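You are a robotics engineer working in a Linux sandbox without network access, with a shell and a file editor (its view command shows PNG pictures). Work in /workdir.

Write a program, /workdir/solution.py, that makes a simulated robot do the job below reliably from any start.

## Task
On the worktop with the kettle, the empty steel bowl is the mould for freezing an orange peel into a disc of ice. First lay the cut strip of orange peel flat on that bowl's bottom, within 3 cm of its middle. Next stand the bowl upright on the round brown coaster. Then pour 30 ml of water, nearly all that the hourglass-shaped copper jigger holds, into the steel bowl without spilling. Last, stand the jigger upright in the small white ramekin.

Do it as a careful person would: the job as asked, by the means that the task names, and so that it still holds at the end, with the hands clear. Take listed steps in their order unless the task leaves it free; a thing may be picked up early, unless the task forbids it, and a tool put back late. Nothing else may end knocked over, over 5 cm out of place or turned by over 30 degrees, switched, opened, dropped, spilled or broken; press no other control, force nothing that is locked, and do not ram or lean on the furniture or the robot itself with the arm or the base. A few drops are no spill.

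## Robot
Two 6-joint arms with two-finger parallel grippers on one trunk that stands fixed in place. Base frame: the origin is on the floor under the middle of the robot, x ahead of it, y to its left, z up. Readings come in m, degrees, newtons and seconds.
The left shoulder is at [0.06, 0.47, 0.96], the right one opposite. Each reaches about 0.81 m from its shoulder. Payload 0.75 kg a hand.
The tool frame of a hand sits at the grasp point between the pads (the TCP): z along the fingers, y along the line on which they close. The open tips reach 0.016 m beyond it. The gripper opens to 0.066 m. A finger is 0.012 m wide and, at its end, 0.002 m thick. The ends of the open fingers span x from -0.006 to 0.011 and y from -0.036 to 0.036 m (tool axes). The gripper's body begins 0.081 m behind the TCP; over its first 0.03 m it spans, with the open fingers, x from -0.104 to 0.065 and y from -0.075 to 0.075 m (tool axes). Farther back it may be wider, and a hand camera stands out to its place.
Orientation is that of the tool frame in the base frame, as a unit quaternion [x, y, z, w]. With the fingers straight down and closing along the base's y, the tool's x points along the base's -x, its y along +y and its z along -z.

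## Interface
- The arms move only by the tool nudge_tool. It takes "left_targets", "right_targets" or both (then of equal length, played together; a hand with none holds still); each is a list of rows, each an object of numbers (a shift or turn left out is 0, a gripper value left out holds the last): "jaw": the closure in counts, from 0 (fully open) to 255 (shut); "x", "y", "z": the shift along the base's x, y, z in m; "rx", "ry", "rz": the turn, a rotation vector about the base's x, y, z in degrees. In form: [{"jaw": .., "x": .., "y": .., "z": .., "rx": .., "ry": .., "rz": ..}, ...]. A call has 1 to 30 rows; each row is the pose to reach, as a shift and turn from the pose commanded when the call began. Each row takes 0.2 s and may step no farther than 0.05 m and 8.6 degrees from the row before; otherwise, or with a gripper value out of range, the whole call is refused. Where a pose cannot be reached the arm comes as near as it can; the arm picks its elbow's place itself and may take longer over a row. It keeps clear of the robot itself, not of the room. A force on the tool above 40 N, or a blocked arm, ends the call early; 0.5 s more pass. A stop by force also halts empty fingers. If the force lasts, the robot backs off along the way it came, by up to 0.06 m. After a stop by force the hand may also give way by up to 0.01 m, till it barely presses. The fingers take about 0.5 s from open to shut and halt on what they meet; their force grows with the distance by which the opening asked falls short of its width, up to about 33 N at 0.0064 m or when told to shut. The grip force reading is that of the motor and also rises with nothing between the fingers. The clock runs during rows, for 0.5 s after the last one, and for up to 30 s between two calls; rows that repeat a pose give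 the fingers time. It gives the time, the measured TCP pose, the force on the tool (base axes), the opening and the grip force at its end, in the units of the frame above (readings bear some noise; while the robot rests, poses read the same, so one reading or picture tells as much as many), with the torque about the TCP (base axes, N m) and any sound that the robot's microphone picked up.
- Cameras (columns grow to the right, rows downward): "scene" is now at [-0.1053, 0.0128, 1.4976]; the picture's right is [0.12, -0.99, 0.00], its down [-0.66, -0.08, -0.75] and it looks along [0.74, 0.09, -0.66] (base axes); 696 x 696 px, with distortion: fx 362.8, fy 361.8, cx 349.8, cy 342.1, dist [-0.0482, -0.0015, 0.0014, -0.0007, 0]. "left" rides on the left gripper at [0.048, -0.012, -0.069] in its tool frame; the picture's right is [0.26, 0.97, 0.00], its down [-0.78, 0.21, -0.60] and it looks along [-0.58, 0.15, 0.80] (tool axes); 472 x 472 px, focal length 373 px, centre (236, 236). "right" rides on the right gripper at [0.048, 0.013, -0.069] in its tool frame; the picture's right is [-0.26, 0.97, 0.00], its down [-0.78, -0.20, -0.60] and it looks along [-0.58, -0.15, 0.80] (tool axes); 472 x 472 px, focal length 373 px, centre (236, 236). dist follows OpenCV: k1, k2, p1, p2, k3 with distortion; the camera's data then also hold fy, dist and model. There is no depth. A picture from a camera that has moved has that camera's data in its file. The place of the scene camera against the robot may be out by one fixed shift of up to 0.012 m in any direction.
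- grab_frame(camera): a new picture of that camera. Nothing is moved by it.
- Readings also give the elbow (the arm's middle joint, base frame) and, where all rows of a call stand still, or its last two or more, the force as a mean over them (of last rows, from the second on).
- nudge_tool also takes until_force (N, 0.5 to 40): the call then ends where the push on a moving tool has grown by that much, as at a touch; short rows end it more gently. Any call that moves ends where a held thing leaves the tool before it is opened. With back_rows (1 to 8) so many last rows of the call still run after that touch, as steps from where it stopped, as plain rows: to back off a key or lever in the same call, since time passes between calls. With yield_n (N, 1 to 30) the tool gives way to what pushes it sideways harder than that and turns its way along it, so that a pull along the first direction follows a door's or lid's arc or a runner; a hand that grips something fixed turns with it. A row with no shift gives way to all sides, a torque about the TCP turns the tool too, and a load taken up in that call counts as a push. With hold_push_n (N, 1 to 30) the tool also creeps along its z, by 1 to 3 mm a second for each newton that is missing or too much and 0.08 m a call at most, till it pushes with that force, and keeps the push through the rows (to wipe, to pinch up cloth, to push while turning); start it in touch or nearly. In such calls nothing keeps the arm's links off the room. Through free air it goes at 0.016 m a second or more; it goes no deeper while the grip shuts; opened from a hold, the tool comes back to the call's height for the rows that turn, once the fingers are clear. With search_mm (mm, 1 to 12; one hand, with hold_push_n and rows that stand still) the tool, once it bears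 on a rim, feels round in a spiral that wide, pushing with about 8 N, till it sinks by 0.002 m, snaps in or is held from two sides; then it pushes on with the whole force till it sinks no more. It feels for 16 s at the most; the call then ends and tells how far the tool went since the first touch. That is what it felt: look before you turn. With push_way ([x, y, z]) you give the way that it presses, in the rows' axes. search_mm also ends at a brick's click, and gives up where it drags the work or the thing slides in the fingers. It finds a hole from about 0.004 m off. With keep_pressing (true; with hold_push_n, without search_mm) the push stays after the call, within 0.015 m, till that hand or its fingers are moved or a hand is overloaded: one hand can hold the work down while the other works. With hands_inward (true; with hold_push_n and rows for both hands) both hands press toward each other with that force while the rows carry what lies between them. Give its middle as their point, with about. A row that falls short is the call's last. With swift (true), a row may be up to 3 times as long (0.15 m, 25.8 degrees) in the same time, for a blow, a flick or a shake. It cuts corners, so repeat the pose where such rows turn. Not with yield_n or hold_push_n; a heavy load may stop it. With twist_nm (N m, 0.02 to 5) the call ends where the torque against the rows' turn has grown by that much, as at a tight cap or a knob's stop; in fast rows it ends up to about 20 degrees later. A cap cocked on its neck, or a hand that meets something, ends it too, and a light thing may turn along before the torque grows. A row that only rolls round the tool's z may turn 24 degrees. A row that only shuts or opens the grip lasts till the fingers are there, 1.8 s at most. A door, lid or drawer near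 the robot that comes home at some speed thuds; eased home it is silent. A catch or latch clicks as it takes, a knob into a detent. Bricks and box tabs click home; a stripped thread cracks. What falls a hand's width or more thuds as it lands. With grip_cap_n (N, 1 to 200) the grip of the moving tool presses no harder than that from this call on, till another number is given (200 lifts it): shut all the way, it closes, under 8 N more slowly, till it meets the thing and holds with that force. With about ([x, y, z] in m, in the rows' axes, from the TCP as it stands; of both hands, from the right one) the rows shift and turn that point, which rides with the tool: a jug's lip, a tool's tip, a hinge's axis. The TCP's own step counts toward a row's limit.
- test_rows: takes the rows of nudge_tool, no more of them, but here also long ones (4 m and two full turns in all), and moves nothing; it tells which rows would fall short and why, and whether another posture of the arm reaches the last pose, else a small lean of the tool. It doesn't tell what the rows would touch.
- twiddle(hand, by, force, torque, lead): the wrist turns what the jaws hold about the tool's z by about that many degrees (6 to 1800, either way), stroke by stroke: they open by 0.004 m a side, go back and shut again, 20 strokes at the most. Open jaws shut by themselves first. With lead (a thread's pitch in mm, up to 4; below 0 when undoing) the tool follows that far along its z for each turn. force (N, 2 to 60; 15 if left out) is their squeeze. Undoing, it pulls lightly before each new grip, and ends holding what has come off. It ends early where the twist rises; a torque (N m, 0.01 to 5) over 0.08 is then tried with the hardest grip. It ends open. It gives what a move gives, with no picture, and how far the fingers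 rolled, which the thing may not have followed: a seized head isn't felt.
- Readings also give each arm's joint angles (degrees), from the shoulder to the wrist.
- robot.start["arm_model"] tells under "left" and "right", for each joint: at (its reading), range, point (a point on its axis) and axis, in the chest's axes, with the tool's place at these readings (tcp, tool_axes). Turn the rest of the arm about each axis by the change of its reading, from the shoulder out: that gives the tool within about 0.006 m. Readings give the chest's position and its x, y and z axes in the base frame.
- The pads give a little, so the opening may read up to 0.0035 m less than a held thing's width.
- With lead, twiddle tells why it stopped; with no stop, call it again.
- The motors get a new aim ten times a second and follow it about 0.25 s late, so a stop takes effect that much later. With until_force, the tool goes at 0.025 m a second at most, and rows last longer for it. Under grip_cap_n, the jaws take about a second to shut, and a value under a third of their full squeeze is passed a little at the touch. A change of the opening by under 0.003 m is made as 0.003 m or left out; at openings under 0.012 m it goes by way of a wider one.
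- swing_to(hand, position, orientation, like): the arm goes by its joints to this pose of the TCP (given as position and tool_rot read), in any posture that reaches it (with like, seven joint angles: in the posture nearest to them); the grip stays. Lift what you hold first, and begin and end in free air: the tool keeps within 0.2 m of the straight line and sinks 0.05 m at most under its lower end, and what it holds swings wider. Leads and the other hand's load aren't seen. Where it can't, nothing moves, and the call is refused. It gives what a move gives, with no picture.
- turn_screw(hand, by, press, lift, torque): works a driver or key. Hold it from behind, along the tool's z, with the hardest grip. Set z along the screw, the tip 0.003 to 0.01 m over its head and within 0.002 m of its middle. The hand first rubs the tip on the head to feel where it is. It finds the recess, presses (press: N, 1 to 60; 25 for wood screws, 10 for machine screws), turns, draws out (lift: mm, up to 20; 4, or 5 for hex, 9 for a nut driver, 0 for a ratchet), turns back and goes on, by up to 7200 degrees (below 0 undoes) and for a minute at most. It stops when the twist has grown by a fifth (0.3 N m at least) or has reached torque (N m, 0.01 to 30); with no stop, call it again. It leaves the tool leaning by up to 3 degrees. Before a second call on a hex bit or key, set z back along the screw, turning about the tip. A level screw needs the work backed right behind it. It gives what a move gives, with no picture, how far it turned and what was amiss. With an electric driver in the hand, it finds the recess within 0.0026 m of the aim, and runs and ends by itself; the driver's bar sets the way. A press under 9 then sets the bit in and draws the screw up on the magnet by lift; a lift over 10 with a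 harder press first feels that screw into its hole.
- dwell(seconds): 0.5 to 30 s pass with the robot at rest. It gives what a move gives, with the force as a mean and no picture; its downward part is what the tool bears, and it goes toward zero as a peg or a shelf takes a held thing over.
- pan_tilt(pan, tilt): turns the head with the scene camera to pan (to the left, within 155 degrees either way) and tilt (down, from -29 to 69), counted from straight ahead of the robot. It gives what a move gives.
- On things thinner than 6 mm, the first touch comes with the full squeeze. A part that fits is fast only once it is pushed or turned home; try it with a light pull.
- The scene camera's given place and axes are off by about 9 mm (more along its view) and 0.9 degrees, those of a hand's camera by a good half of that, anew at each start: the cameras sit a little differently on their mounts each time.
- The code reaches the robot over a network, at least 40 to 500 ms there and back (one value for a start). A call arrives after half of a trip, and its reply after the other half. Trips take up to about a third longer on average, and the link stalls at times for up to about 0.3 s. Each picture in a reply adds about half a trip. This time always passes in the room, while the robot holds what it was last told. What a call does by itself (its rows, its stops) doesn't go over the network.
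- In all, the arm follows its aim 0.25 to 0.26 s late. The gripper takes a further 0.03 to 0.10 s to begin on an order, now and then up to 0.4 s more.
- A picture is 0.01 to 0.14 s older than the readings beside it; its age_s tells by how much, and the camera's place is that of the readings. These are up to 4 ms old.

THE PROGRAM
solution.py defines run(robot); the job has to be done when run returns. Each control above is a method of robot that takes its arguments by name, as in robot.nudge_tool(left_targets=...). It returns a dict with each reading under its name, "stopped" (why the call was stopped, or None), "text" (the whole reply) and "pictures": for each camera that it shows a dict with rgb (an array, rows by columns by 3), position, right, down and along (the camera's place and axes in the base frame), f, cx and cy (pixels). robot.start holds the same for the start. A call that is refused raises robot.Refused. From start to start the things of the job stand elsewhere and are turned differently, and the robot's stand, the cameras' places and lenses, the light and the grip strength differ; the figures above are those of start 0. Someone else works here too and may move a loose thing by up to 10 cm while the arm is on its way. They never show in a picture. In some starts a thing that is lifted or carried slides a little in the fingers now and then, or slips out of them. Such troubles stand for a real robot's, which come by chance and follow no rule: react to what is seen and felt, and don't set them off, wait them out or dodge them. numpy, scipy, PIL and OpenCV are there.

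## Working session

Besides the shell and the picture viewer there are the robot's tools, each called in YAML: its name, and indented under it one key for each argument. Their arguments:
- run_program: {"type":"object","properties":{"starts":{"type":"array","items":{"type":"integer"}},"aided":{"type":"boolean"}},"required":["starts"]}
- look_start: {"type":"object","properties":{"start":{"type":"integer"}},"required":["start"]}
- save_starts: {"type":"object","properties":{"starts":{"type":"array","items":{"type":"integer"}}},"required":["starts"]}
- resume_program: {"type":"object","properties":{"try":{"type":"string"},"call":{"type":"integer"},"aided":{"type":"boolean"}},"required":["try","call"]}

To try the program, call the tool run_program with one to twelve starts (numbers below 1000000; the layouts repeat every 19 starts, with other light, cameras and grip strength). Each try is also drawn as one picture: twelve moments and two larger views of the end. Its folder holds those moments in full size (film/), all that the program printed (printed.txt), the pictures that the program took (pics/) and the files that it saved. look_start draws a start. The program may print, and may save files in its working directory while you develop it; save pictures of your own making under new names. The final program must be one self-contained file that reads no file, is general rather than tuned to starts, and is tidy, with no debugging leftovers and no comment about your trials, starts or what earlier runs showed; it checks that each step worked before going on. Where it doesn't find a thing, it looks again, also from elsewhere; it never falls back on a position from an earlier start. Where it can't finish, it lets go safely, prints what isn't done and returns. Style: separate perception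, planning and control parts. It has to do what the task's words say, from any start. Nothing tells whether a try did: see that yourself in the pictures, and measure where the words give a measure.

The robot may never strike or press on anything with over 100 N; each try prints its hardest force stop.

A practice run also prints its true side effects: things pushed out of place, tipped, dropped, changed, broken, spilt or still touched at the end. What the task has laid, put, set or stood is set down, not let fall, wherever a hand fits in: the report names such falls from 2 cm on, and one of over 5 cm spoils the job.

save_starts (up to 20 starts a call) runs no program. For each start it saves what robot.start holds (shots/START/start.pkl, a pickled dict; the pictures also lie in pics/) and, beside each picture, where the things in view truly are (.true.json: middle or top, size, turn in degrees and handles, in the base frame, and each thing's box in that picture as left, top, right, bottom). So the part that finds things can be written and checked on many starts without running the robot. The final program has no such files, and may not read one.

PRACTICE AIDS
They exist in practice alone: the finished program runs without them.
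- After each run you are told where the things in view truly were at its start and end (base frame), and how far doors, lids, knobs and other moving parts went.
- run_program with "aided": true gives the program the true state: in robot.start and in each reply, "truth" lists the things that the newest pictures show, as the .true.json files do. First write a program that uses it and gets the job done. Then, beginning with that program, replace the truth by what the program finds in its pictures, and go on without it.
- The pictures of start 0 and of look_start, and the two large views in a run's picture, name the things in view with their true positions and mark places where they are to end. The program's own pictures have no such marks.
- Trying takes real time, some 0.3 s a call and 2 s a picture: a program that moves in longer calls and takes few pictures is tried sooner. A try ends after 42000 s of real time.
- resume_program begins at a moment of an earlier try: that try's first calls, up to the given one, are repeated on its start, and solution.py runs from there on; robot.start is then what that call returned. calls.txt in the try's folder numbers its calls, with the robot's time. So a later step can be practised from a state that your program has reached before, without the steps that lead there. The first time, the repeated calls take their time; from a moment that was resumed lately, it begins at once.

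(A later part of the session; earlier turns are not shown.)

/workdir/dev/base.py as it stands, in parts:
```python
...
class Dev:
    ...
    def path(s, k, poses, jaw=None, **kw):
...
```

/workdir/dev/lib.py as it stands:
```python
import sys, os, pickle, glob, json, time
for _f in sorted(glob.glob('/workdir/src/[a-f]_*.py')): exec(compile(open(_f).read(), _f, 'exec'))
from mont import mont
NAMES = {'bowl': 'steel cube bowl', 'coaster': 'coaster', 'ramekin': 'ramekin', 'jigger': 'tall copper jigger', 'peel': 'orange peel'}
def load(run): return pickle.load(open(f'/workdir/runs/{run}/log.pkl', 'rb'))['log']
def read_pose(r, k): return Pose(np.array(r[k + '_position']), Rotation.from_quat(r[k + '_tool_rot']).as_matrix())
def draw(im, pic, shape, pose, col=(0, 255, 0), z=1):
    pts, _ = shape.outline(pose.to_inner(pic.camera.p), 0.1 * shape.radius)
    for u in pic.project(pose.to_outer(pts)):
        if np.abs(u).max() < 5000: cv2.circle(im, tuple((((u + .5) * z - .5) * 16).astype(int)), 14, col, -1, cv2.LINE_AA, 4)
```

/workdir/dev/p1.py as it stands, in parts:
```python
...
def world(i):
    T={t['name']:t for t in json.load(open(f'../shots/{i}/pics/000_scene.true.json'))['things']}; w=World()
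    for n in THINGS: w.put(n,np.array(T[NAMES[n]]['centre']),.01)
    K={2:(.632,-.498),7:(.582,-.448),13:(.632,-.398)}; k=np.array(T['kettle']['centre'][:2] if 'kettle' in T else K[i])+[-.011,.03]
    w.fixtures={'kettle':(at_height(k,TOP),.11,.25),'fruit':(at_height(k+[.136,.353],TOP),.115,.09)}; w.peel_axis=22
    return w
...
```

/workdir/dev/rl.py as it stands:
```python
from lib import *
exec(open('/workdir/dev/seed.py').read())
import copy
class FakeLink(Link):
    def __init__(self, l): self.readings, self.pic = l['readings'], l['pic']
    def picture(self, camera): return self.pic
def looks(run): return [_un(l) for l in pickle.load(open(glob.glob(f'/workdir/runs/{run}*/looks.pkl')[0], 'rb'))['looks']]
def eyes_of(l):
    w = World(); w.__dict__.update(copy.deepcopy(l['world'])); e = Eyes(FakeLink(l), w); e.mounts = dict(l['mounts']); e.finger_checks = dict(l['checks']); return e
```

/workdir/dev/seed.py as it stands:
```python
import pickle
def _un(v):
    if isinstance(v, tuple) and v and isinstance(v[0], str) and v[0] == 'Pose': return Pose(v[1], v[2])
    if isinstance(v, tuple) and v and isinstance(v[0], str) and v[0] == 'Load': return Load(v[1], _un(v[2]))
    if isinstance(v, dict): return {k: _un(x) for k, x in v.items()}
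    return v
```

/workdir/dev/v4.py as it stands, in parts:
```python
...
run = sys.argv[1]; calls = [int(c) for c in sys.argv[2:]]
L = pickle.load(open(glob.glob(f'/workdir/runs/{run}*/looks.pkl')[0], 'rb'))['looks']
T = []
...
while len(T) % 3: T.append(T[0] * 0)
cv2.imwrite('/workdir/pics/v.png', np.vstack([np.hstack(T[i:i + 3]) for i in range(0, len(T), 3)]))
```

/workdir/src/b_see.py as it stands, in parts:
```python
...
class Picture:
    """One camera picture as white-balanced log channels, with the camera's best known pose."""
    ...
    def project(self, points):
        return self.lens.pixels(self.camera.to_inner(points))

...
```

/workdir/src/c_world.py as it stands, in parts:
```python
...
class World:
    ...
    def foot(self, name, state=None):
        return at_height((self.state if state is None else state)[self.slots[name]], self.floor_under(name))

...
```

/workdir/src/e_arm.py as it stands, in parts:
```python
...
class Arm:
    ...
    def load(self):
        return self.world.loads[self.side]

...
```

run_program:
  starts: [400,401,402,403,404,405,406,407,408,409,410,411]

```text
start 400: the program ran to its end; ended at 303 s after 229 calls; force stops 1, the hardest at 40 N; side effects: spilled 22 ml or g; something was spilt; picture: runs/038_start400/film.png
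truly, at the start (base frame, m): orange peel middle [0.38, 0.18, 0.914]; steel cube bowl middle [0.559, 0.365, 0.938], turned 94.0 degrees; coaster middle [0.539, 0.169, 0.913], turned 123.0 degrees; tall copper jigger middle [0.314, -0.042, 0.971], turned 5.0 degrees; ramekin middle [0.549, -0.044, 0.933], turned 137.0 degrees; kettle switch middle [0.549, -0.403, 0.948], turned to 0.0 degrees (shut 0.0, open 14.0); kettle lid middle [0.623, -0.321, 1.125], turned to -0.0 degrees (shut 0.0, open 82.0); kettle middle [0.632, -0.348, 1.024], turned -70.0 degrees; kettle base middle [0.621, -0.318, 0.921], turned -70.0 degrees
truly, at the end (base frame, m): orange peel middle [0.541, 0.167, 0.924]; steel cube bowl middle [0.541, 0.168, 0.944], turned 81.0 degrees; tall copper jigger middle [0.532, -0.048, 0.979], turned 3.0 degrees; ramekin middle [0.549, -0.044, 0.933], turned 137.0 degrees; orange middle [0.711, 0.053, 0.953]; kettle lid middle [0.623, -0.321, 1.125], turned to -0.0 degrees (shut 0.0, open 82.0); orange middle [0.756, -0.011, 0.953]; kettle middle [0.632, -0.348, 1.024], turned -70.0 degrees; white fruit bowl middle [0.757, 0.035, 0.934], turned -90.0 degrees; kettle base middle [0.621, -0.318, 0.921], turned -70.0 degrees; orange middle [0.804, 0.051, 0.953]; top sink run drawer middle [0.524, 0.205, 0.787], slid to 0.0 (shut 0.0, open 0.475)
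truly, parts that move: kettle switch turns from 0 (shut) to 14 (open) degrees: 0 at the start, 0 to 0 on the way, 0 at the end; kettle lid turns from 0 (shut) to 82 (open) degrees: -0 at the start, -0 to -0 on the way, -0 at the end; top sink run drawer slides from 0 (shut) to 475 (open) mm: 0 at the start, 0 to 0 on the way, 0 at the end; second sink run drawer slides from 0 (shut) to 475 (open) mm: 0 at the start, 0 to 0 on the way, 0 at the end
water 37.445868461238014
Trouble: the left arm was stopped: stopped in row 11 (left hand): the force on the tool passed its limit at 40 N (the readings are from after the stop); the commanded pose is now the measured one
Trouble: the jigger has not gone down to the ramekin's floor
Trouble: the jigger has not gone down to the ramekin's floor
ending took 108.3
Done.
calls 229 time 303.0 water 37.445868461238014

start 401: the program ran to its end; ended at 298 s after 181 calls; force stops 0; side effects: spilled 6 ml or g; something was spilt; picture: runs/038_start401/film.png
truly, at the start (base frame, m): orange peel middle [0.38, 0.03, 0.914]; steel cube bowl middle [0.652, 0.183, 0.938], turned -80.0 degrees; coaster middle [0.46, -0.02, 0.913], turned -14.0 degrees; tall copper jigger middle [0.445, -0.137, 0.971], turned 174.0 degrees; ramekin middle [0.534, -0.245, 0.933], turned -154.0 degrees
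truly, at the end (base frame, m): orange peel middle [0.444, -0.021, 0.924]; steel cube bowl middle [0.447, -0.018, 0.944], turned -121.0 degrees; tall copper jigger middle [0.533, -0.246, 0.979], turned 147.0 degrees; ramekin middle [0.534, -0.245, 0.933], turned -154.0 degrees; kettle lid middle [0.622, -0.471, 1.125], turned to -0.0 degrees (shut 0.0, open 82.0); kettle middle [0.632, -0.498, 1.024], turned -70.0 degrees; kettle base middle [0.621, -0.468, 0.921], turned -70.0 degrees; kettle switch middle [0.549, -0.553, 0.948], turned to 0.0 degrees (shut 0.0, open 14.0); orange middle [0.711, -0.097, 0.953]; orange middle [0.756, -0.162, 0.953]; white fruit bowl middle [0.757, -0.115, 0.934], turned -90.0 degrees; orange middle [0.804, -0.099, 0.953]; kettle base cord middle [0.825, -0.548, 0.946]
truly, parts that move: kettle switch turns from 0 (shut) to 14 (open) degrees: 0 at the start, 0 to 0 on the way, 0 at the end; kettle lid turns from 0 (shut) to 82 (open) degrees: -0 at the start, -0 to -0 on the way, -0 at the end; top sink run drawer slides from 0 (shut) to 475 (open) mm: 0 at the start, 0 to 0 on the way, 0 at the end; second sink run drawer slides from 0 (shut) to 475 (open) mm: 0 at the start, 0 to 0 on the way, 0 at the end
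water 35.85540103087131
ending took 22.8
Done.
calls 181 time 297.6 water 35.85540103087131

start 402: the program ran to its end; ended at 242 s after 160 calls; force stops 0; side effects: spilled 6 ml or g; something was spilt; picture: runs/038_start402/film.png
truly, at the start (base frame, m): orange peel middle [0.33, 0.13, 0.914]; steel cube bowl middle [0.559, 0.32, 0.938], turned 36.0 degrees; coaster middle [0.507, 0.085, 0.913], turned -64.0 degrees; tall copper jigger middle [0.383, 0.009, 0.971], turned -66.0 degrees; ramekin middle [0.518, -0.147, 0.933], turned 149.0 degrees; kettle switch middle [0.499, -0.453, 0.948], turned to 0.0 degrees (shut 0.0, open 14.0); kettle lid middle [0.573, -0.371, 1.125], turned to -0.0 degrees (shut 0.0, open 82.0); kettle middle [0.582, -0.398, 1.024], turned -70.0 degrees; kettle base middle [0.571, -0.368, 0.921], turned -70.0 degrees; top sink run drawer middle [0.474, 0.155, 0.787], slid to 0.0 (shut 0.0, open 0.475)
truly, at the end (base frame, m): orange peel middle [0.507, 0.095, 0.924]; steel cube bowl middle [0.505, 0.085, 0.944], turned 16.0 degrees; tall copper jigger middle [0.518, -0.146, 0.979], turned -53.0 degrees; ramekin middle [0.518, -0.147, 0.933], turned 149.0 degrees; kettle lid middle [0.573, -0.371, 1.125], turned to -0.0 degrees (shut 0.0, open 82.0); kettle middle [0.582, -0.398, 1.024], turned -70.0 degrees; orange middle [0.661, 0.003, 0.953]; orange middle [0.706, -0.061, 0.953]; white fruit bowl middle [0.707, -0.015, 0.934], turned -90.0 degrees; orange middle [0.754, 0.001, 0.953]; top sink run drawer middle [0.474, 0.155, 0.787], slid to 0.0 (shut 0.0, open 0.475)
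truly, parts that move: kettle switch turns from 0 (shut) to 14 (open) degrees: 0 at the start, 0 to 0 on the way, 0 at the end; kettle lid turns from 0 (shut) to 82 (open) degrees: -0 at the start, -0 to -0 on the way, -0 at the end; top sink run drawer slides from 0 (shut) to 475 (open) mm: 0 at the start, 0 to 0 on the way, 0 at the end; second sink run drawer slides from 0 (shut) to 475 (open) mm: 0 at the start, 0 to 0 on the way, 0 at the end; tap lever turns from 0 (shut) to 40 (open) degrees: 0 at the start, 0 to 0 on the way, 0 at the end
water 37.21590308327521
ending took 20.4
Done.
calls 160 time 242.1 water 37.21590308327521

start 403: the program ran to its end; ended at 339 s after 243 calls; force stops 0; side effects: none; picture: runs/038_start403/film.png
truly, at the start (base frame, m): orange peel middle [0.33, 0.13, 0.914]; steel cube bowl middle [0.472, 0.373, 0.938], turned -148.0 degrees; coaster middle [0.47, 0.01, 0.913], turned 111.0 degrees; tall copper jigger middle [0.339, 0.005, 0.971], turned -27.0 degrees; ramekin middle [0.514, -0.121, 0.933], turned 93.0 degrees; kettle switch middle [0.499, -0.453, 0.948], turned to 0.0 degrees (shut 0.0, open 14.0); kettle lid middle [0.573, -0.371, 1.125], turned to -0.0 degrees (shut 0.0, open 82.0); kettle middle [0.582, -0.398, 1.024], turned -70.0 degrees; kettle base middle [0.571, -0.368, 0.921], turned -70.0 degrees; top sink run drawer middle [0.474, 0.155, 0.787], slid to 0.0 (shut 0.0, open 0.475)
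truly, at the end (base frame, m): orange peel middle [0.469, 0.026, 0.924]; steel cube bowl middle [0.474, 0.009, 0.944], turned 164.0 degrees; tall copper jigger middle [0.518, -0.12, 0.979], turned -38.0 degrees; ramekin middle [0.514, -0.121, 0.933], turned 93.0 degrees; kettle lid middle [0.573, -0.371, 1.125], turned to -0.0 degrees (shut 0.0, open 82.0); orange middle [0.661, 0.003, 0.953]; kettle middle [0.582, -0.398, 1.024], turned -70.0 degrees; orange middle [0.706, -0.061, 0.953]; kettle base middle [0.571, -0.368, 0.921], turned -70.0 degrees; white fruit bowl middle [0.707, -0.015, 0.934], turned -90.0 degrees; kettle switch middle [0.499, -0.453, 0.948], turned to 0.0 degrees (shut 0.0, open 14.0); orange middle [0.754, 0.001, 0.953]; top sink run drawer middle [0.474, 0.155, 0.787], slid to 0.0 (shut 0.0, open 0.475)
truly, parts that move: kettle switch turns from 0 (shut) to 14 (open) degrees: 0 at the start, 0 to 0 on the way, 0 at the end; kettle lid turns from 0 (shut) to 82 (open) degrees: -0 at the start, -0 to -0 on the way, -0 at the end; top sink run drawer slides from 0 (shut) to 475 (open) mm: 0 at the start, 0 to 0 on the way, 0 at the end; second sink run drawer slides from 0 (shut) to 475 (open) mm: 0 at the start, 0 to 0 on the way, 0 at the end; tap lever turns from 0 (shut) to 40 (open) degrees: 0 at the start, 0 to 0 on the way, 0 at the end
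Trouble: the left arm was stopped: stopped in row 1 (left hand): the held thing left the tool; the commanded pose is now the measured one
water 37.44707905638318
ending took 19.1
Done.
calls 243 time 339.4 water 37.44707905638318

start 404: the program ran to its end; ended at 189 s after 154 calls; force stops 0; side effects: spilled 13 ml or g; something was spilt; picture: runs/038_start404/film.png
truly, at the start (base frame, m): orange peel middle [0.33, 0.13, 0.914]; steel cube bowl middle [0.521, 0.354, 0.938], turned -12.0 degrees; coaster middle [0.338, -0.003, 0.913], turned -153.0 degrees; tall copper jigger middle [0.442, -0.166, 0.971], turned -164.0 degrees; ramekin middle [0.535, -0.116, 0.933], turned -3.0 degrees; kettle switch middle [0.499, -0.453, 0.948], turned to 0.0 degrees (shut 0.0, open 14.0); kettle lid middle [0.573, -0.371, 1.125], turned to -0.0 degrees (shut 0.0, open 82.0); kettle middle [0.582, -0.398, 1.024], turned -70.0 degrees; kettle base middle [0.571, -0.368, 0.921], turned -70.0 degrees; top sink run drawer middle [0.474, 0.155, 0.787], slid to 0.0 (shut 0.0, open 0.475)
truly, at the end (base frame, m): orange peel middle [0.341, 0.011, 0.924]; steel cube bowl middle [0.343, -0.003, 0.944], turned -59.0 degrees; tall copper jigger middle [0.535, -0.117, 0.979], turned -166.0 degrees; ramekin middle [0.535, -0.116, 0.933], turned -3.0 degrees; orange middle [0.661, 0.003, 0.953]; kettle lid middle [0.573, -0.371, 1.125], turned to -0.0 degrees (shut 0.0, open 82.0); orange middle [0.706, -0.061, 0.953]; kettle middle [0.582, -0.398, 1.024], turned -70.0 degrees; white fruit bowl middle [0.707, -0.015, 0.934], turned -90.0 degrees; kettle base middle [0.571, -0.368, 0.921], turned -70.0 degrees; orange middle [0.754, 0.001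, 0.953]; kettle switch middle [0.499, -0.453, 0.948], turned to 0.0 degrees (shut 0.0, open 14.0); top sink run drawer middle [0.474, 0.155, 0.787], slid to 0.0 (shut 0.0, open 0.475)
truly, parts that move: kettle switch turns from 0 (shut) to 14 (open) degrees: 0 at the start, 0 to 0 on the way, 0 at the end; kettle lid turns from 0 (shut) to 82 (open) degrees: -0 at the start, -0 to -0 on the way, -0 at the end; top sink run drawer slides from 0 (shut) to 475 (open) mm: 0 at the start, 0 to 0 on the way, 0 at the end; second sink run drawer slides from 0 (shut) to 475 (open) mm: 0 at the start, 0 to 0 on the way, 0 at the end; tap lever turns from 0 (shut) to 40 (open) degrees: 0 at the start, 0 to 0 on the way, 0 at the end
water 39.78734800369038
ending took 17.2
Done.
calls 154 time 188.5 water 39.78734800369038

start 405: the program ran to its end; ended at 190 s after 156 calls; force stops 0; side effects: spilled 5 ml or g; something was spilt; picture: runs/038_start405/film.png
truly, at the start (base frame, m): orange peel middle [0.43, 0.13, 0.914]; steel cube bowl middle [0.436, 0.286, 0.938], turned -103.0 degrees; coaster middle [0.542, 0.069, 0.913], turned 68.0 degrees; tall copper jigger middle [0.467, -0.111, 0.971], turned 77.0 degrees; ramekin middle [0.603, -0.097, 0.933], turned 126.0 degrees; kettle switch middle [0.599, -0.453, 0.948], turned to 0.0 degrees (shut 0.0, open 14.0); kettle lid middle [0.673, -0.371, 1.125], turned to -0.0 degrees (shut 0.0, open 82.0); kettle middle [0.682, -0.398, 1.024], turned -70.0 degrees
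truly, at the end (base frame, m): orange peel middle [0.532, 0.067, 0.924]; steel cube bowl middle [0.536, 0.07, 0.944], turned -122.0 degrees; tall copper jigger middle [0.604, -0.097, 0.979], turned 70.0 degrees; ramekin middle [0.603, -0.097, 0.933], turned 127.0 degrees; orange middle [0.761, 0.003, 0.953]; orange middle [0.806, -0.061, 0.953]; kettle lid middle [0.673, -0.371, 1.125], turned to -0.0 degrees (shut 0.0, open 82.0); white fruit bowl middle [0.807, -0.015, 0.934], turned -90.0 degrees; kettle middle [0.682, -0.398, 1.024], turned -70.0 degrees; kettle base middle [0.671, -0.368, 0.921], turned -70.0 degrees; orange middle [0.854, 0.001, 0.953]; kettle switch middle [0.599, -0.453, 0.948], turned to 0.0 degrees (shut 0.0, open 14.0); top sink run drawer middle [0.574, 0.155, 0.787], slid to 0.0 (shut 0.0, open 0.475)
truly, parts that move: kettle switch turns from 0 (shut) to 14 (open) degrees: 0 at the start, 0 to 0 on the way, 0 at the end; kettle lid turns from 0 (shut) to 82 (open) degrees: -0 at the start, -0 to -0 on the way, -0 at the end; top sink run drawer slides from 0 (shut) to 475 (open) mm: 0 at the start, 0 to 0 on the way, 0 at the end; second sink run drawer slides from 0 (shut) to 475 (open) mm: 0 at the start, 0 to 0 on the way, 0 at the end
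water 37.907011228504324
ending took 16.2
Done.
calls 156 time 189.6 water 37.907011228504324

start 406: the program ran to its end; ended at 178 s after 157 calls; force stops 0; side effects: spilled 7 ml or g; something was spilt; picture: runs/038_start406/film.png
truly, at the start (base frame, m): orange peel middle [0.33, 0.08, 0.914]; steel cube bowl middle [0.356, 0.212, 0.938], turned -155.0 degrees; coaster middle [0.464, -0.004, 0.913], turned 12.0 degrees; tall copper jigger middle [0.295, -0.258, 0.971], turned 82.0 degrees; ramekin middle [0.492, -0.164, 0.933], turned -91.0 degrees; kettle lid middle [0.572, -0.421, 1.125], turned to -0.0 degrees (shut 0.0, open 82.0); top sink run drawer middle [0.474, 0.105, 0.787], slid to 0.0 (shut 0.0, open 0.475)
truly, at the end (base frame, m): orange peel middle [0.457, 0.009, 0.924]; steel cube bowl middle [0.462, -0.005, 0.944], turned -167.0 degrees; tall copper jigger middle [0.497, -0.164, 0.979], turned 67.0 degrees; ramekin middle [0.492, -0.164, 0.933], turned -91.0 degrees; kettle lid middle [0.572, -0.421, 1.125], turned to -0.0 degrees (shut 0.0, open 82.0); orange middle [0.661, -0.047, 0.953]; orange middle [0.706, -0.112, 0.953]; kettle middle [0.582, -0.448, 1.024], turned -70.0 degrees; kettle base middle [0.571, -0.418, 0.921], turned -70.0 degrees; white fruit bowl middle [0.707, -0.065, 0.934], turned -90.0 degrees; orange middle [0.754, -0.049, 0.953]; top sink run drawer middle [0.474, 0.105, 0.787], slid to 0.0 (shut 0.0, open 0.475)
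truly, parts that move: kettle lid turns from 0 (shut) to 82 (open) degrees: -0 at the start, -0 to -0 on the way, -0 at the end; top sink run drawer slides from 0 (shut) to 475 (open) mm: 0 at the start, 0 to 0 on the way, 0 at the end; kettle switch turns from 0 (shut) to 14 (open) degrees: 0 at the start, 0 to 0 on the way, 0 at the end; second sink run drawer slides from 0 (shut) to 475 (open) mm: 0 at the start, 0 to 0 on the way, 0 at the end
water 36.98714688426204
ending took 16.4
Done.
calls 157 time 178.5 water 36.98714688426204

start 407: the program ran to its end; ended at 245 s after 165 calls; force stops 0; side effects: spilled 21 ml or g; something was spilt; picture: runs/038_start407/film.png
truly, at the start (base frame, m): orange peel middle [0.33, 0.13, 0.914]; steel cube bowl middle [0.539, 0.376, 0.938], turned -31.0 degrees; coaster middle [0.51, 0.044, 0.913], turned -103.0 degrees; tall copper jigger middle [0.432, -0.12, 0.971], turned -86.0 degrees; ramekin middle [0.554, -0.194, 0.933], turned -178.0 degrees; kettle switch middle [0.499, -0.453, 0.948], turned to 0.0 degrees (shut 0.0, open 14.0); kettle lid middle [0.573, -0.371, 1.125], turned to -0.0 degrees (shut 0.0, open 82.0); kettle middle [0.582, -0.398, 1.024], turned -70.0 degrees; kettle base middle [0.571, -0.368, 0.921], turned -70.0 degrees; top sink run drawer middle [0.474, 0.155, 0.787], slid to 0.0 (shut 0.0, open 0.475)
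truly, at the end (base frame, m): orange peel middle [0.514, 0.054, 0.924]; steel cube bowl middle [0.517, 0.044, 0.944], turned -54.0 degrees; tall copper jigger middle [0.555, -0.194, 0.979], turned -122.0 degrees; ramekin middle [0.554, -0.194, 0.933], turned -178.0 degrees; kettle lid middle [0.573, -0.371, 1.125], turned to -0.0 degrees (shut 0.0, open 82.0); kettle middle [0.582, -0.398, 1.024], turned -70.0 degrees; kettle base middle [0.571, -0.368, 0.921], turned -70.0 degrees; orange middle [0.706, -0.061, 0.953]; orange middle [0.661, 0.003, 0.953]; white fruit bowl middle [0.707, -0.015, 0.934], turned -90.0 degrees; orange middle [0.754, 0.001, 0.953]; kettle base cord middle [0.776, -0.448, 0.946]; tall glass middle [0.728, -0.17, 1.475], turned -90.0 degrees; tumbler middle [0.734, -0.035, 1.446], turned 30.0 degrees; tall glass middle [0.723, -0.265, 1.475], turned -60.0 degrees; top sink run drawer middle [0.474, 0.155, 0.787], slid to 0.0 (shut 0.0, open 0.475)
truly, parts that move: kettle switch turns from 0 (shut) to 14 (open) degrees: 0 at the start, 0 to 0 on the way, 0 at the end; kettle lid turns from 0 (shut) to 82 (open) degrees: -0 at the start, -0 to -0 on the way, -0 at the end; top sink run drawer slides from 0 (shut) to 475 (open) mm: 0 at the start, 0 to 0 on the way, 0 at the end; second sink run drawer slides from 0 (shut) to 475 (open) mm: 0 at the start, 0 to 0 on the way, 0 at the end; tap lever turns from 0 (shut) to 40 (open) degrees: 0 at the start, 0 to 0 on the way, 0 at the end; tap spout turns from 0 (shut) to 60 (open) degrees: 0 at the start, 0 to 0 on the way, 0 at the end
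water 37.21590308327521
ending took 21.6
Done.
calls 165 time 244.8 water 37.21590308327521

start 408: the program ran to its end; ended at 209 s after 168 calls; force stops 0; side effects: none; picture: runs/038_start408/film.png
truly, at the start (base frame, m): orange peel middle [0.33, 0.18, 0.914]; steel cube bowl middle [0.564, 0.301, 0.938], turned 140.0 degrees; coaster middle [0.512, 0.097, 0.913], turned -95.0 degrees; tall copper jigger middle [0.354, -0.038, 0.971], turned -125.0 degrees; ramekin middle [0.484, -0.104, 0.933], turned 88.0 degrees; kettle switch middle [0.499, -0.403, 0.948], turned to 0.0 degrees (shut 0.0, open 14.0); kettle lid middle [0.573, -0.321, 1.125], turned to -0.0 degrees (shut 0.0, open 82.0); kettle middle [0.582, -0.348, 1.024], turned -70.0 degrees; kettle base middle [0.571, -0.318, 0.921], turned -70.0 degrees; top sink run drawer middle [0.474, 0.205, 0.787], slid to 0.0 (shut 0.0, open 0.475)
truly, at the end (base frame, m): orange peel middle [0.504, 0.097, 0.924]; steel cube bowl middle [0.503, 0.098, 0.944], turned 118.0 degrees; tall copper jigger middle [0.482, -0.107, 0.979], turned -119.0 degrees; ramekin middle [0.484, -0.104, 0.933], turned 88.0 degrees; kettle lid middle [0.573, -0.321, 1.125], turned to -0.0 degrees (shut 0.0, open 82.0); orange middle [0.661, 0.053, 0.953]; kettle switch middle [0.499, -0.403, 0.948], turned to 0.0 degrees (shut 0.0, open 14.0); orange middle [0.706, -0.011, 0.953]; kettle middle [0.582, -0.348, 1.024], turned -70.0 degrees; kettle base middle [0.571, -0.318, 0.921], turned -70.0 degrees; white fruit bowl middle [0.707, 0.035, 0.934], turned -90.0 degrees; orange middle [0.754, 0.051, 0.953]; top sink run drawer middle [0.474, 0.205, 0.787], slid to 0.0 (shut 0.0, open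 0.475)
truly, parts that move: kettle switch turns from 0 (shut) to 14 (open) degrees: 0 at the start, 0 to 0 on the way, 0 at the end; kettle lid turns from 0 (shut) to 82 (open) degrees: -0 at the start, -0 to -0 on the way, -0 at the end; top sink run drawer slides from 0 (shut) to 475 (open) mm: 0 at the start, 0 to 0 on the way, 0 at the end; second sink run drawer slides from 0 (shut) to 475 (open) mm: 0 at the start, 0 to 0 on the way, 0 at the end
water 37.67583383920082
ending took 20.6
Done.
calls 168 time 209.0 water 37.67583383920082

start 409: the program ran to its end; ended at 228 s after 173 calls; force stops 0; side effects: none; picture: runs/038_start409/film.png
truly, at the start (base frame, m): orange peel middle [0.43, 0.18, 0.914]; steel cube bowl middle [0.577, 0.377, 0.938], turned 76.0 degrees; coaster middle [0.486, 0.097, 0.913], turned 136.0 degrees; tall copper jigger middle [0.451, -0.114, 0.971], turned -150.0 degrees; ramekin middle [0.627, -0.104, 0.933], turned -108.0 degrees; kettle switch middle [0.599, -0.403, 0.948], turned to 0.0 degrees (shut 0.0, open 14.0); kettle lid middle [0.673, -0.321, 1.125], turned to -0.0 degrees (shut 0.0, open 82.0); kettle middle [0.682, -0.348, 1.024], turned -70.0 degrees
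truly, at the end (base frame, m): orange peel middle [0.487, 0.096, 0.924]; steel cube bowl middle [0.485, 0.096, 0.944], turned 51.0 degrees; tall copper jigger middle [0.631, -0.102, 0.979], turned -159.0 degrees; ramekin middle [0.627, -0.104, 0.933], turned -108.0 degrees; kettle lid middle [0.673, -0.321, 1.125], turned to -0.0 degrees (shut 0.0, open 82.0); kettle middle [0.682, -0.348, 1.024], turned -70.0 degrees; kettle base middle [0.671, -0.318, 0.921], turned -70.0 degrees; orange middle [0.761, 0.053, 0.953]; orange middle [0.806, -0.011, 0.953]; white fruit bowl middle [0.807, 0.035, 0.934], turned -90.0 degrees; orange middle [0.854, 0.051, 0.953]; top sink run drawer middle [0.574, 0.205, 0.787], slid to 0.0 (shut 0.0, open 0.475)
truly, parts that move: kettle switch turns from 0 (shut) to 14 (open) degrees: 0 at the start, 0 to 0 on the way, 0 at the end; kettle lid turns from 0 (shut) to 82 (open) degrees: -0 at the start, -0 to -0 on the way, -0 at the end; top sink run drawer slides from 0 (shut) to 475 (open) mm: 0 at the start, 0 to 0 on the way, 0 at the end; second sink run drawer slides from 0 (shut) to 475 (open) mm: 0 at the start, 0 to 0 on the way, 0 at the end
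water 36.645620339722626
ending took 19.3
Done.
calls 173 time 227.5 water 36.645620339722626

start 410: the program ran to its end; ended at 294 s after 195 calls; force stops 0; side effects: spilled 6 ml or g; something was spilt; picture: runs/038_start410/film.png
truly, at the start (base frame, m): orange peel middle [0.38, 0.13, 0.914]; steel cube bowl middle [0.562, 0.32, 0.938], turned -31.0 degrees; coaster middle [0.544, 0.067, 0.913], turned 58.0 degrees; tall copper jigger middle [0.478, -0.069, 0.971], turned -121.0 degrees; ramekin middle [0.524, -0.187, 0.933], turned -6.0 degrees; kettle switch middle [0.549, -0.453, 0.948], turned to 0.0 degrees (shut 0.0, open 14.0); kettle lid middle [0.623, -0.371, 1.125], turned to -0.0 degrees (shut 0.0, open 82.0); kettle middle [0.632, -0.398, 1.024], turned -70.0 degrees; kettle base middle [0.621, -0.368, 0.921], turned -70.0 degrees
truly, at the end (base frame, m): orange peel middle [0.544, 0.068, 0.924]; steel cube bowl middle [0.546, 0.069, 0.944], turned -48.0 degrees; tall copper jigger middle [0.521, -0.186, 0.979], turned -99.0 degrees; ramekin middle [0.524, -0.187, 0.933], turned -6.0 degrees; kettle lid middle [0.623, -0.371, 1.125], turned to -0.0 degrees (shut 0.0, open 82.0); kettle middle [0.632, -0.398, 1.024], turned -70.0 degrees; kettle base middle [0.621, -0.368, 0.921], turned -70.0 degrees; kettle switch middle [0.549, -0.453, 0.948], turned to 0.0 degrees (shut 0.0, open 14.0); orange middle [0.711, 0.003, 0.953]; orange middle [0.756, -0.061, 0.953]; white fruit bowl middle [0.757, -0.015, 0.934], turned -90.0 degrees; orange middle [0.804, 0.001, 0.953]
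truly, parts that move: kettle switch turns from 0 (shut) to 14 (open) degrees: 0 at the start, 0 to 0 on the way, 0 at the end; kettle lid turns from 0 (shut) to 82 (open) degrees: -0 at the start, -0 to -0 on the way, -0 at the end; top sink run drawer slides from 0 (shut) to 475 (open) mm: 0 at the start, 0 to 0 on the way, 0 at the end; second sink run drawer slides from 0 (shut) to 475 (open) mm: 0 at the start, 0 to 0 on the way, 0 at the end
Trouble: the left arm was stopped: stopped in row 3 (left hand): the held thing left the tool; the commanded pose is now the measured one
water 37.331490361731426
ending took 20.4
Done.
calls 195 time 293.9 water 37.331490361731426

start 411: the program ran to its end; ended at 252 s after 163 calls; force stops 0; side effects: none; picture: runs/038_start411/film.png
truly, at the start (base frame, m): orange peel middle [0.38, 0.13, 0.914]; steel cube bowl middle [0.509, 0.331, 0.938], turned 123.0 degrees; coaster middle [0.45, 0.088, 0.913], turned 53.0 degrees; tall copper jigger middle [0.367, -0.17, 0.971], turned -31.0 degrees; ramekin middle [0.573, -0.107, 0.933], turned 0.0 degrees; kettle switch middle [0.549, -0.453, 0.948], turned to 0.0 degrees (shut 0.0, open 14.0); kettle lid middle [0.623, -0.371, 1.125], turned to -0.0 degrees (shut 0.0, open 82.0); kettle middle [0.632, -0.398, 1.024], turned -70.0 degrees; kettle base middle [0.621, -0.368, 0.921], turned -70.0 degrees
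truly, at the end (base frame, m): orange peel middle [0.456, 0.091, 0.924]; steel cube bowl middle [0.457, 0.089, 0.944], turned 94.0 degrees; tall copper jigger middle [0.572, -0.105, 0.979], turned -42.0 degrees; ramekin middle [0.573, -0.107, 0.933], turned 0.0 degrees; orange middle [0.711, 0.003, 0.953]; kettle lid middle [0.623, -0.371, 1.125], turned to -0.0 degrees (shut 0.0, open 82.0); orange middle [0.756, -0.061, 0.953]; white fruit bowl middle [0.757, -0.015, 0.934], turned -90.0 degrees; kettle middle [0.632, -0.398, 1.024], turned -70.0 degrees; kettle base middle [0.621, -0.368, 0.921], turned -70.0 degrees; orange middle [0.804, 0.001, 0.953]; top sink run drawer middle [0.524, 0.155, 0.787], slid to 0.0 (shut 0.0, open 0.475)
truly, parts that move: kettle switch turns from 0 (shut) to 14 (open) degrees: 0 at the start, 0 to 0 on the way, 0 at the end; kettle lid turns from 0 (shut) to 82 (open) degrees: -0 at the start, -0 to -0 on the way, -0 at the end; top sink run drawer slides from 0 (shut) to 475 (open) mm: 0 at the start, 0 to 0 on the way, 0 at the end; second sink run drawer slides from 0 (shut) to 475 (open) mm: 0 at the start, 0 to 0 on the way, 0 at the end
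water 36.30729797357962
ending took 20.4
Done.
calls 163 time 252.1 water 36.30729797357962
```

```bash
cd /workdir; for s in 400 401 402 403 404 405 406 407 408 409 410 411; do echo == $s; grep -h "tilt_through\|LIPS" runs/038_start$s/dev.txt | cut -c1-230; done; ls runs/038_start402/film
```

```text
== 400
[146 189s] tilt_through 0.018 took 4.7 tilt 26.3
[149 195s] tilt_through 0.014 took 6.1 tilt 77.8
[149 195s] LIPS (-9 -9 167) (-9 -9 156) (-9 -9 137) (-9 -9 117) (-9 -9 107) (-9 -9 99) (-9 -9 91) (-9 -9 83) heading 30 peel (3 -0 3) 32.0
[151 200s] tilt_through 0.036 took 4.1 tilt 0.5
== 401
[167 267s] tilt_through 0.018 took 5.8 tilt 26.7
[170 275s] tilt_through 0.014 took 7.4 tilt 79.1
[170 275s] LIPS (0 -19 166) (0 -19 149) (0 -19 131) (0 -19 114) (0 -19 102) (0 -19 94) (0 -19 86) (0 -19 77) heading 103 peel (-3 -4 3) 76.0
[172 281s] tilt_through 0.036 took 4.7 tilt 2.1
== 402
[146 215s] tilt_through 0.018 took 5.0 tilt 26.4
[149 222s] tilt_through 0.014 took 6.8 tilt 78.2
[149 222s] LIPS (-12 15 167) (-12 15 153) (-12 15 133) (-12 15 115) (-12 15 107) (-12 15 106) (-12 15 106) (-12 15 105) heading -24 peel (2 11 3) 24.0
[151 227s] tilt_through 0.036 took 4.0 tilt 1.6
== 403
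[229 314s] tilt_through 0.018 took 4.3 tilt 26.2
[232 320s] tilt_through 0.014 took 6.1 tilt 78.0
[232 320s] LIPS (-16 15 167) (-16 15 156) (-16 15 137) (-16 15 117) (-16 15 106) (-16 15 97) (-16 15 89) (-16 15 81) heading -19 peel (-2 15 3) 10.0
[234 326s] tilt_through 0.036 took 4.1 tilt 1.5
== 404
[140 166s] tilt_through 0.018 took 4.4 tilt 25.2
[143 171s] tilt_through 0.014 took 5.5 tilt 74.9
[143 171s] LIPS (-15 9 169) (-15 9 161) (-15 9 142) (-15 9 124) (-15 9 109) (-15 9 100) (-15 9 92) (-15 9 84) heading 13 peel (-1 14 3) 0.0
[145 176s] tilt_through 0.036 took 4.0 tilt 0.6
== 405
[142 168s] tilt_through 0.018 took 5.4 tilt 26.3
[145 173s] tilt_through 0.014 took 5.7 tilt 76.8
[145 173s] LIPS (-5 -2 167) (-5 -2 159) (-5 -2 140) (-5 -2 120) (-5 -2 109) (-5 -2 108) (-5 -2 107) (-5 -2 105) heading -35 peel (9 -10 3) -12.0
[147 179s] tilt_through 0.036 took 4.3 tilt 1.3
== 406
[143 157s] tilt_through 0.018 took 3.5 tilt 26.4
[146 162s] tilt_through 0.014 took 5.5 tilt 78.5
[146 162s] LIPS (-16 13 167) (-16 13 149) (-16 13 132) (-16 13 115) (-16 13 105) (-16 13 97) (-16 13 89) (-16 13 81) heading -11 peel (-1 14 3) 28.0
[148 167s] tilt_through 0.036 took 3.9 tilt 0.5
== 407
[151 216s] tilt_through 0.018 took 5.0 tilt 26.1
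[154 223s] tilt_through 0.014 took 6.8 tilt 77.9
[154 223s] LIPS (-12 18 167) (-12 18 159) (-12 18 139) (-12 18 119) (-12 18 105) (-12 18 97) (-12 18 88) (-12 18 82) heading -27 peel (1 11 3) 34.0
[156 229s] tilt_through 0.036 took 4.5 tilt 2.1
== 408
[152 183s] tilt_through 0.018 took 4.2 tilt 26.6
[155 188s] tilt_through 0.014 took 5.5 tilt 77.5
[155 188s] LIPS (-13 -3 168) (-13 -3 159) (-13 -3 140) (-13 -3 120) (-13 -3 104) (-13 -3 96) (-13 -3 88) (-13 -3 80) heading 6 peel (2 -1 3) 58.0
[157 194s] tilt_through 0.036 took 4.3 tilt 0.4
== 409
[159 202s] tilt_through 0.018 took 4.6 tilt 26.6
[162 208s] tilt_through 0.014 took 6.2 tilt 79.4
[162 208s] LIPS (13 -11 166) (13 -11 149) (13 -11 131) (13 -11 114) (13 -11 104) (13 -11 104) (13 -11 103) (13 -11 102) heading 128 peel (2 -0 3) 64.0
[164 214s] tilt_through 0.036 took 4.3 tilt 1.4
== 410
[180 266s] tilt_through 0.018 took 6.9 tilt 25.9
[184 274s] tilt_through 0.014 took 6.7 tilt 78.3
[184 274s] LIPS (-15 4 167) (-15 4 154) (-15 4 135) (-15 4 115) (-15 4 107) (-15 4 106) (-15 4 105) (-15 4 104) heading -27 peel (-1 -1 3) 78.0
[186 279s] tilt_through 0.036 took 4.3 tilt 1.8
== 411
[148 224s] tilt_through 0.018 took 5.1 tilt 26.7
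[152 232s] tilt_through 0.014 took 6.8 tilt 79.2
[152 232s] LIPS (-14 8 166) (-14 8 149) (-14 8 131) (-14 8 114) (-14 8 104) (-14 8 95) (-14 8 86) (-14 8 82) heading -22 peel (0 2 3) 36.0
[154 238s] tilt_through 0.036 took 4.7 tilt 1.3
00_0s.png
01_10s.png
02_33s.png
03_55s.png
04_72s.png
05_88s.png
06_111s.png
07_132s.png
08_146s.png
09_178s.png
10_210s.png
11_242s.png
```

View /workdir/runs/038_start402/film.png

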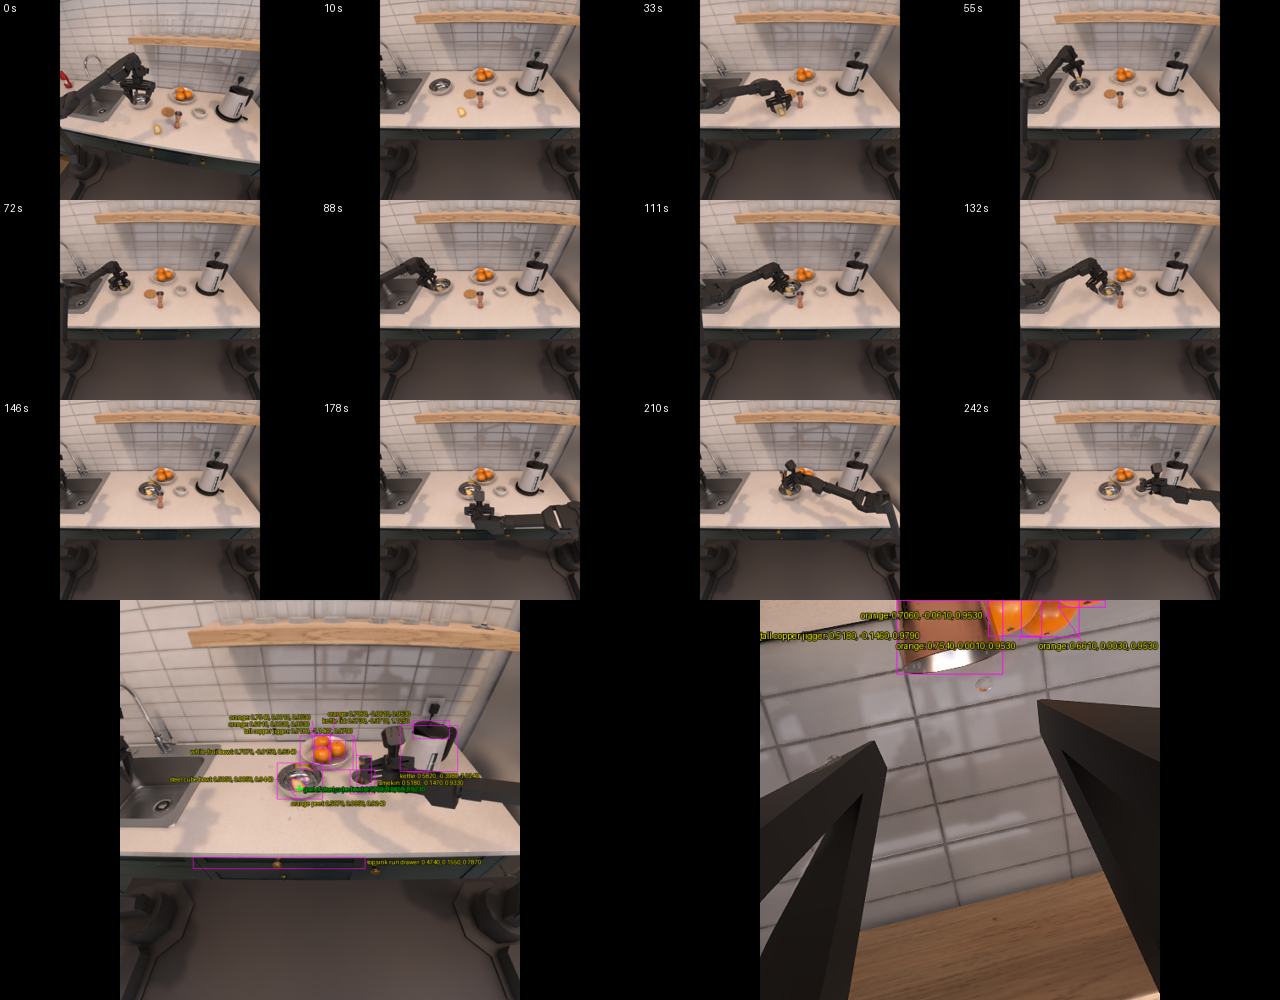

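```bash
cd /workdir; cat dev/v4.py; cat > dev/v5.py <<'E'
import sys; sys.path.insert(0,'/workdir/dev')
from rl import *
from rl import _un
tiles=[]
for run in sys.argv[1:]:
    f=glob.glob('/workdir/runs/%s'%run)[0]
    L=[_un(l) for l in pickle.load(open(f+'/looks.pkl','rb'))['looks']]
    l=[l for l in L if l['wanted']==('ramekin',) and l['camera']=='scene'][0]
    e=eyes_of(l); P=Picture(l['pic']); c=P.project(e.world.foot('bowl')).astype(int)
    im=np.pad(l['pic']['rgb'],((150,150),(150,150),(0,0)))[c[1]+150-115:c[1]+150+85,c[0]+150-110:c[0]+150+110]
    im=cv2.resize(im,None,fx=2.9,fy=2.9,interpolation=cv2.INTER_CUBIC)
    im=np.clip(im*(215/np.percentile(im,90)),0,255).astype(np.uint8)
    cv2.putText(im,run[-3:],(5,25),0,0.9,(255,255,0),2); tiles.append(im)
while len(tiles)%2: tiles.append(tiles[0]*0)
cv2.imwrite('/workdir/pics/v.png',np.vstack([np.hstack(tiles[i:i+2]) for i in range(0,len(tiles),2)])[...,::-1])
E
python3 dev/v5.py 038_start402 038_start405 038_start406 038_start410
```

```text
import sys, pickle, glob, numpy as np, cv2
run = sys.argv[1]; calls = [int(c) for c in sys.argv[2:]]
L = pickle.load(open(glob.glob(f'/workdir/runs/{run}*/looks.pkl')[0], 'rb'))['looks']
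T = []
for l in L:
    if l['call'] in calls:
        im = np.asarray(l['pic']['rgb'])[..., ::-1].copy()
        if l['camera'] == 'scene': im = cv2.resize(im[200:436, 230:466], (472, 472), interpolation=cv2.INTER_CUBIC)
        cv2.putText(im, '%d %s' % (l['call'], l['camera']), (5, 20), 0, 0.7, (0, 255, 0), 2); T.append(im)
while len(T) % 3: T.append(T[0] * 0)
cv2.imwrite('/workdir/pics/v.png', np.vstack([np.hstack(T[i:i + 3]) for i in range(0, len(T), 3)]))
```

View /workdir/pics/v.png

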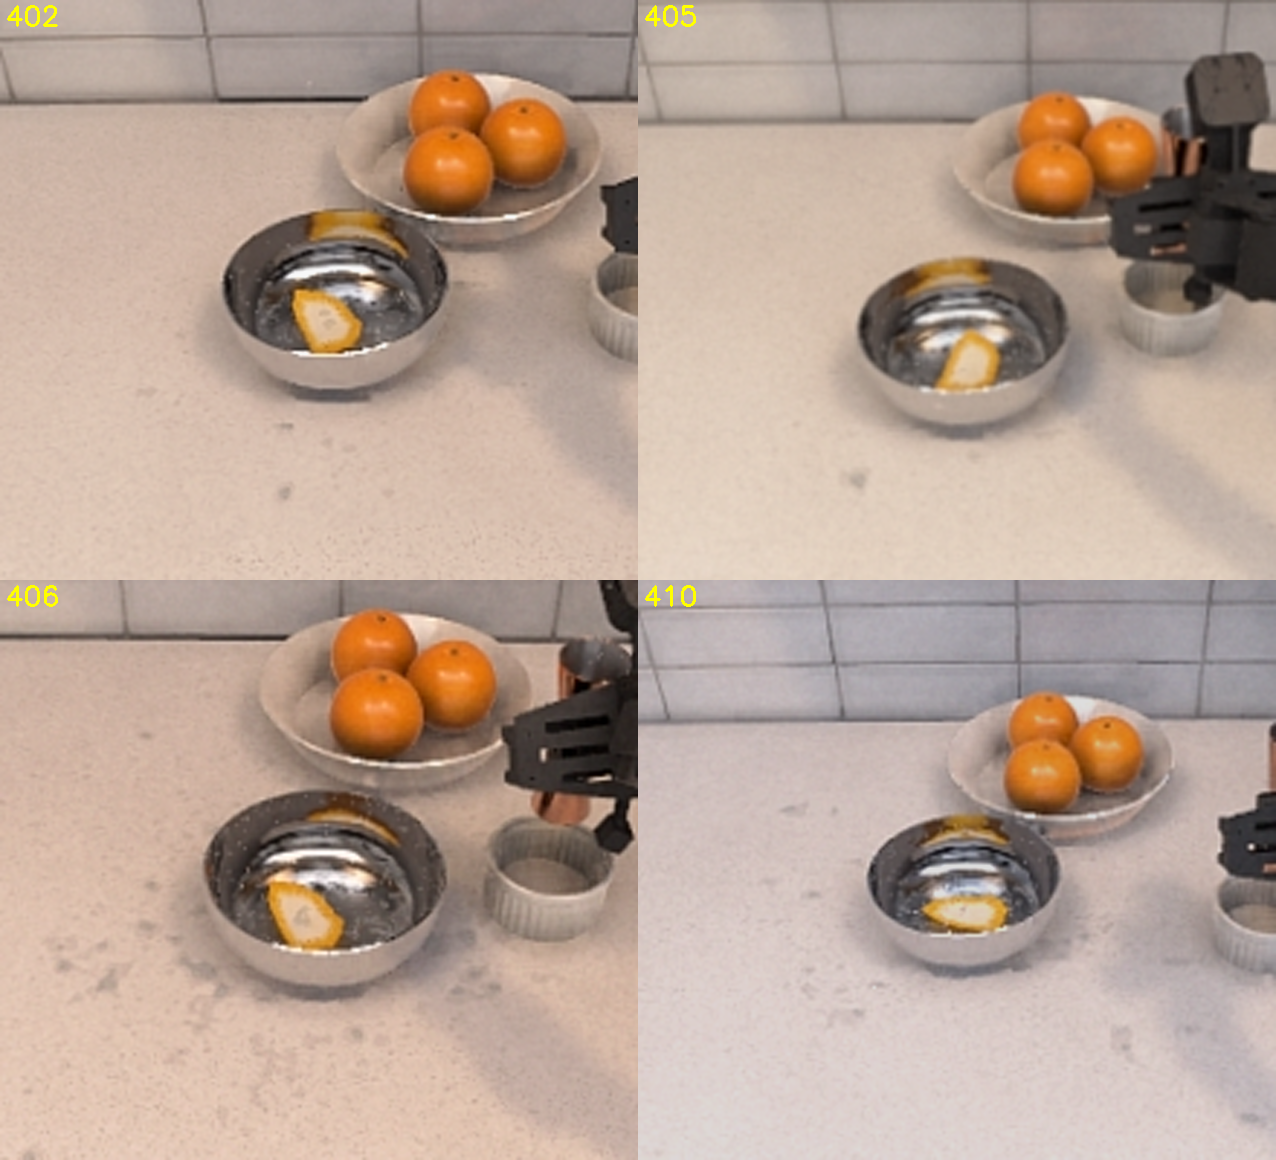

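```bash
cd /workdir; ls -la --time-style=full-iso runs/038_start*/printed.txt runs/038_start400/solution.py | cut -c30-; grep -rl "spil" runs/*/*.txt | head; ls runs | awk -F_ '{a[$1]=a[$1]" "substr($2,6)} END{for(k in a) print k, a[k]}' | sort | tail -18; ls runs/*/shots.pkl; ls dev
```

```text
3 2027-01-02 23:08:22.982478134 +0000 runs/038_start400/printed.txt
9 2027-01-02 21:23:34.537572844 +0000 runs/038_start400/solution.py
2 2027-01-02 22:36:34.093155522 +0000 runs/038_start401/printed.txt
2 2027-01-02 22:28:49.843417344 +0000 runs/038_start402/printed.txt
0 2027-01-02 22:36:24.342098414 +0000 runs/038_start403/printed.txt
2 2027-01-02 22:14:35.298632069 +0000 runs/038_start404/printed.txt
4 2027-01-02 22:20:09.481722250 +0000 runs/038_start405/printed.txt
2 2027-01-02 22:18:27.866796167 +0000 runs/038_start406/printed.txt
2 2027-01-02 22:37:11.580043793 +0000 runs/038_start407/printed.txt
2 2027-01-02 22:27:01.100058666 +0000 runs/038_start408/printed.txt
4 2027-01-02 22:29:07.596629016 +0000 runs/038_start409/printed.txt
2 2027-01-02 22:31:19.522388072 +0000 runs/038_start410/printed.txt
2 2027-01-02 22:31:49.092032006 +0000 runs/038_start411/printed.txt
020  12
021  12
022  12
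023  12
024  12
025  12
026  101 115 116
027  115
028  115
029  190 191 193 194 195 197 198 199 200 201 203 204
031  31 50
032  107 126 145 164 183 202 221 240 31 50 69 88
033  0 1 2 3 4 5 6 7
034  107 126 145 164 183 202 221 240 31 50 69 88
035  0 1 13 14 16 2 3 4 5 6 8 9
036  2 383 386 387 389 390 391 392 395 397 398 8
037  383
038  400 401 402 403 404 405 406 407 408 409 410 411
runs/034_start107/shots.pkl
runs/034_start126/shots.pkl
runs/034_start145/shots.pkl
runs/034_start164/shots.pkl
runs/034_start183/shots.pkl
runs/034_start202/shots.pkl
runs/034_start221/shots.pkl
runs/034_start240/shots.pkl
runs/034_start31/shots.pkl
runs/034_start50/shots.pkl
runs/034_start69/shots.pkl
runs/034_start88/shots.pkl
runs/035_start0/shots.pkl
runs/035_start1/shots.pkl
runs/035_start13/shots.pkl
runs/035_start14/shots.pkl
runs/035_start16/shots.pkl
runs/035_start2/shots.pkl
runs/035_start4/shots.pkl
runs/035_start5/shots.pkl
runs/035_start6/shots.pkl
runs/035_start8/shots.pkl
runs/035_start9/shots.pkl
runs/037_start383/shots.pkl
D.pkl
base.py
col.py
crop.py
e1.py
e2.py
e3.py
e4.py
e5.py
fing.py
fit0.py
g1.py
g2.py
g3.py
hooks.py
lib.py
m1.py
m10.py
m11.py
m2.py
m9.py
mkseed.py
mock.py
mont.py
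p1.py
par.py
plans.py
px.sh
r1.py
rl.py
s1.py
s143.py
s155.py
s383.py
s389.py
s57.py
seed.py
sub.py
t1.py
t10.py
t11.py
t12.py
t13.py
t2.py
t3.py
t4.py
t5.py
t6.py
t7.py
t8.py
t9.py
v1.py
v2.py
v3.py
v4.py
v5.py
w1.py
wet.py
x1.py
x10.py
x11.py
x12.py
x2.py
x3.py
x4.py
x5.py
x6.py
x7.py
x8.py
x9.py
```

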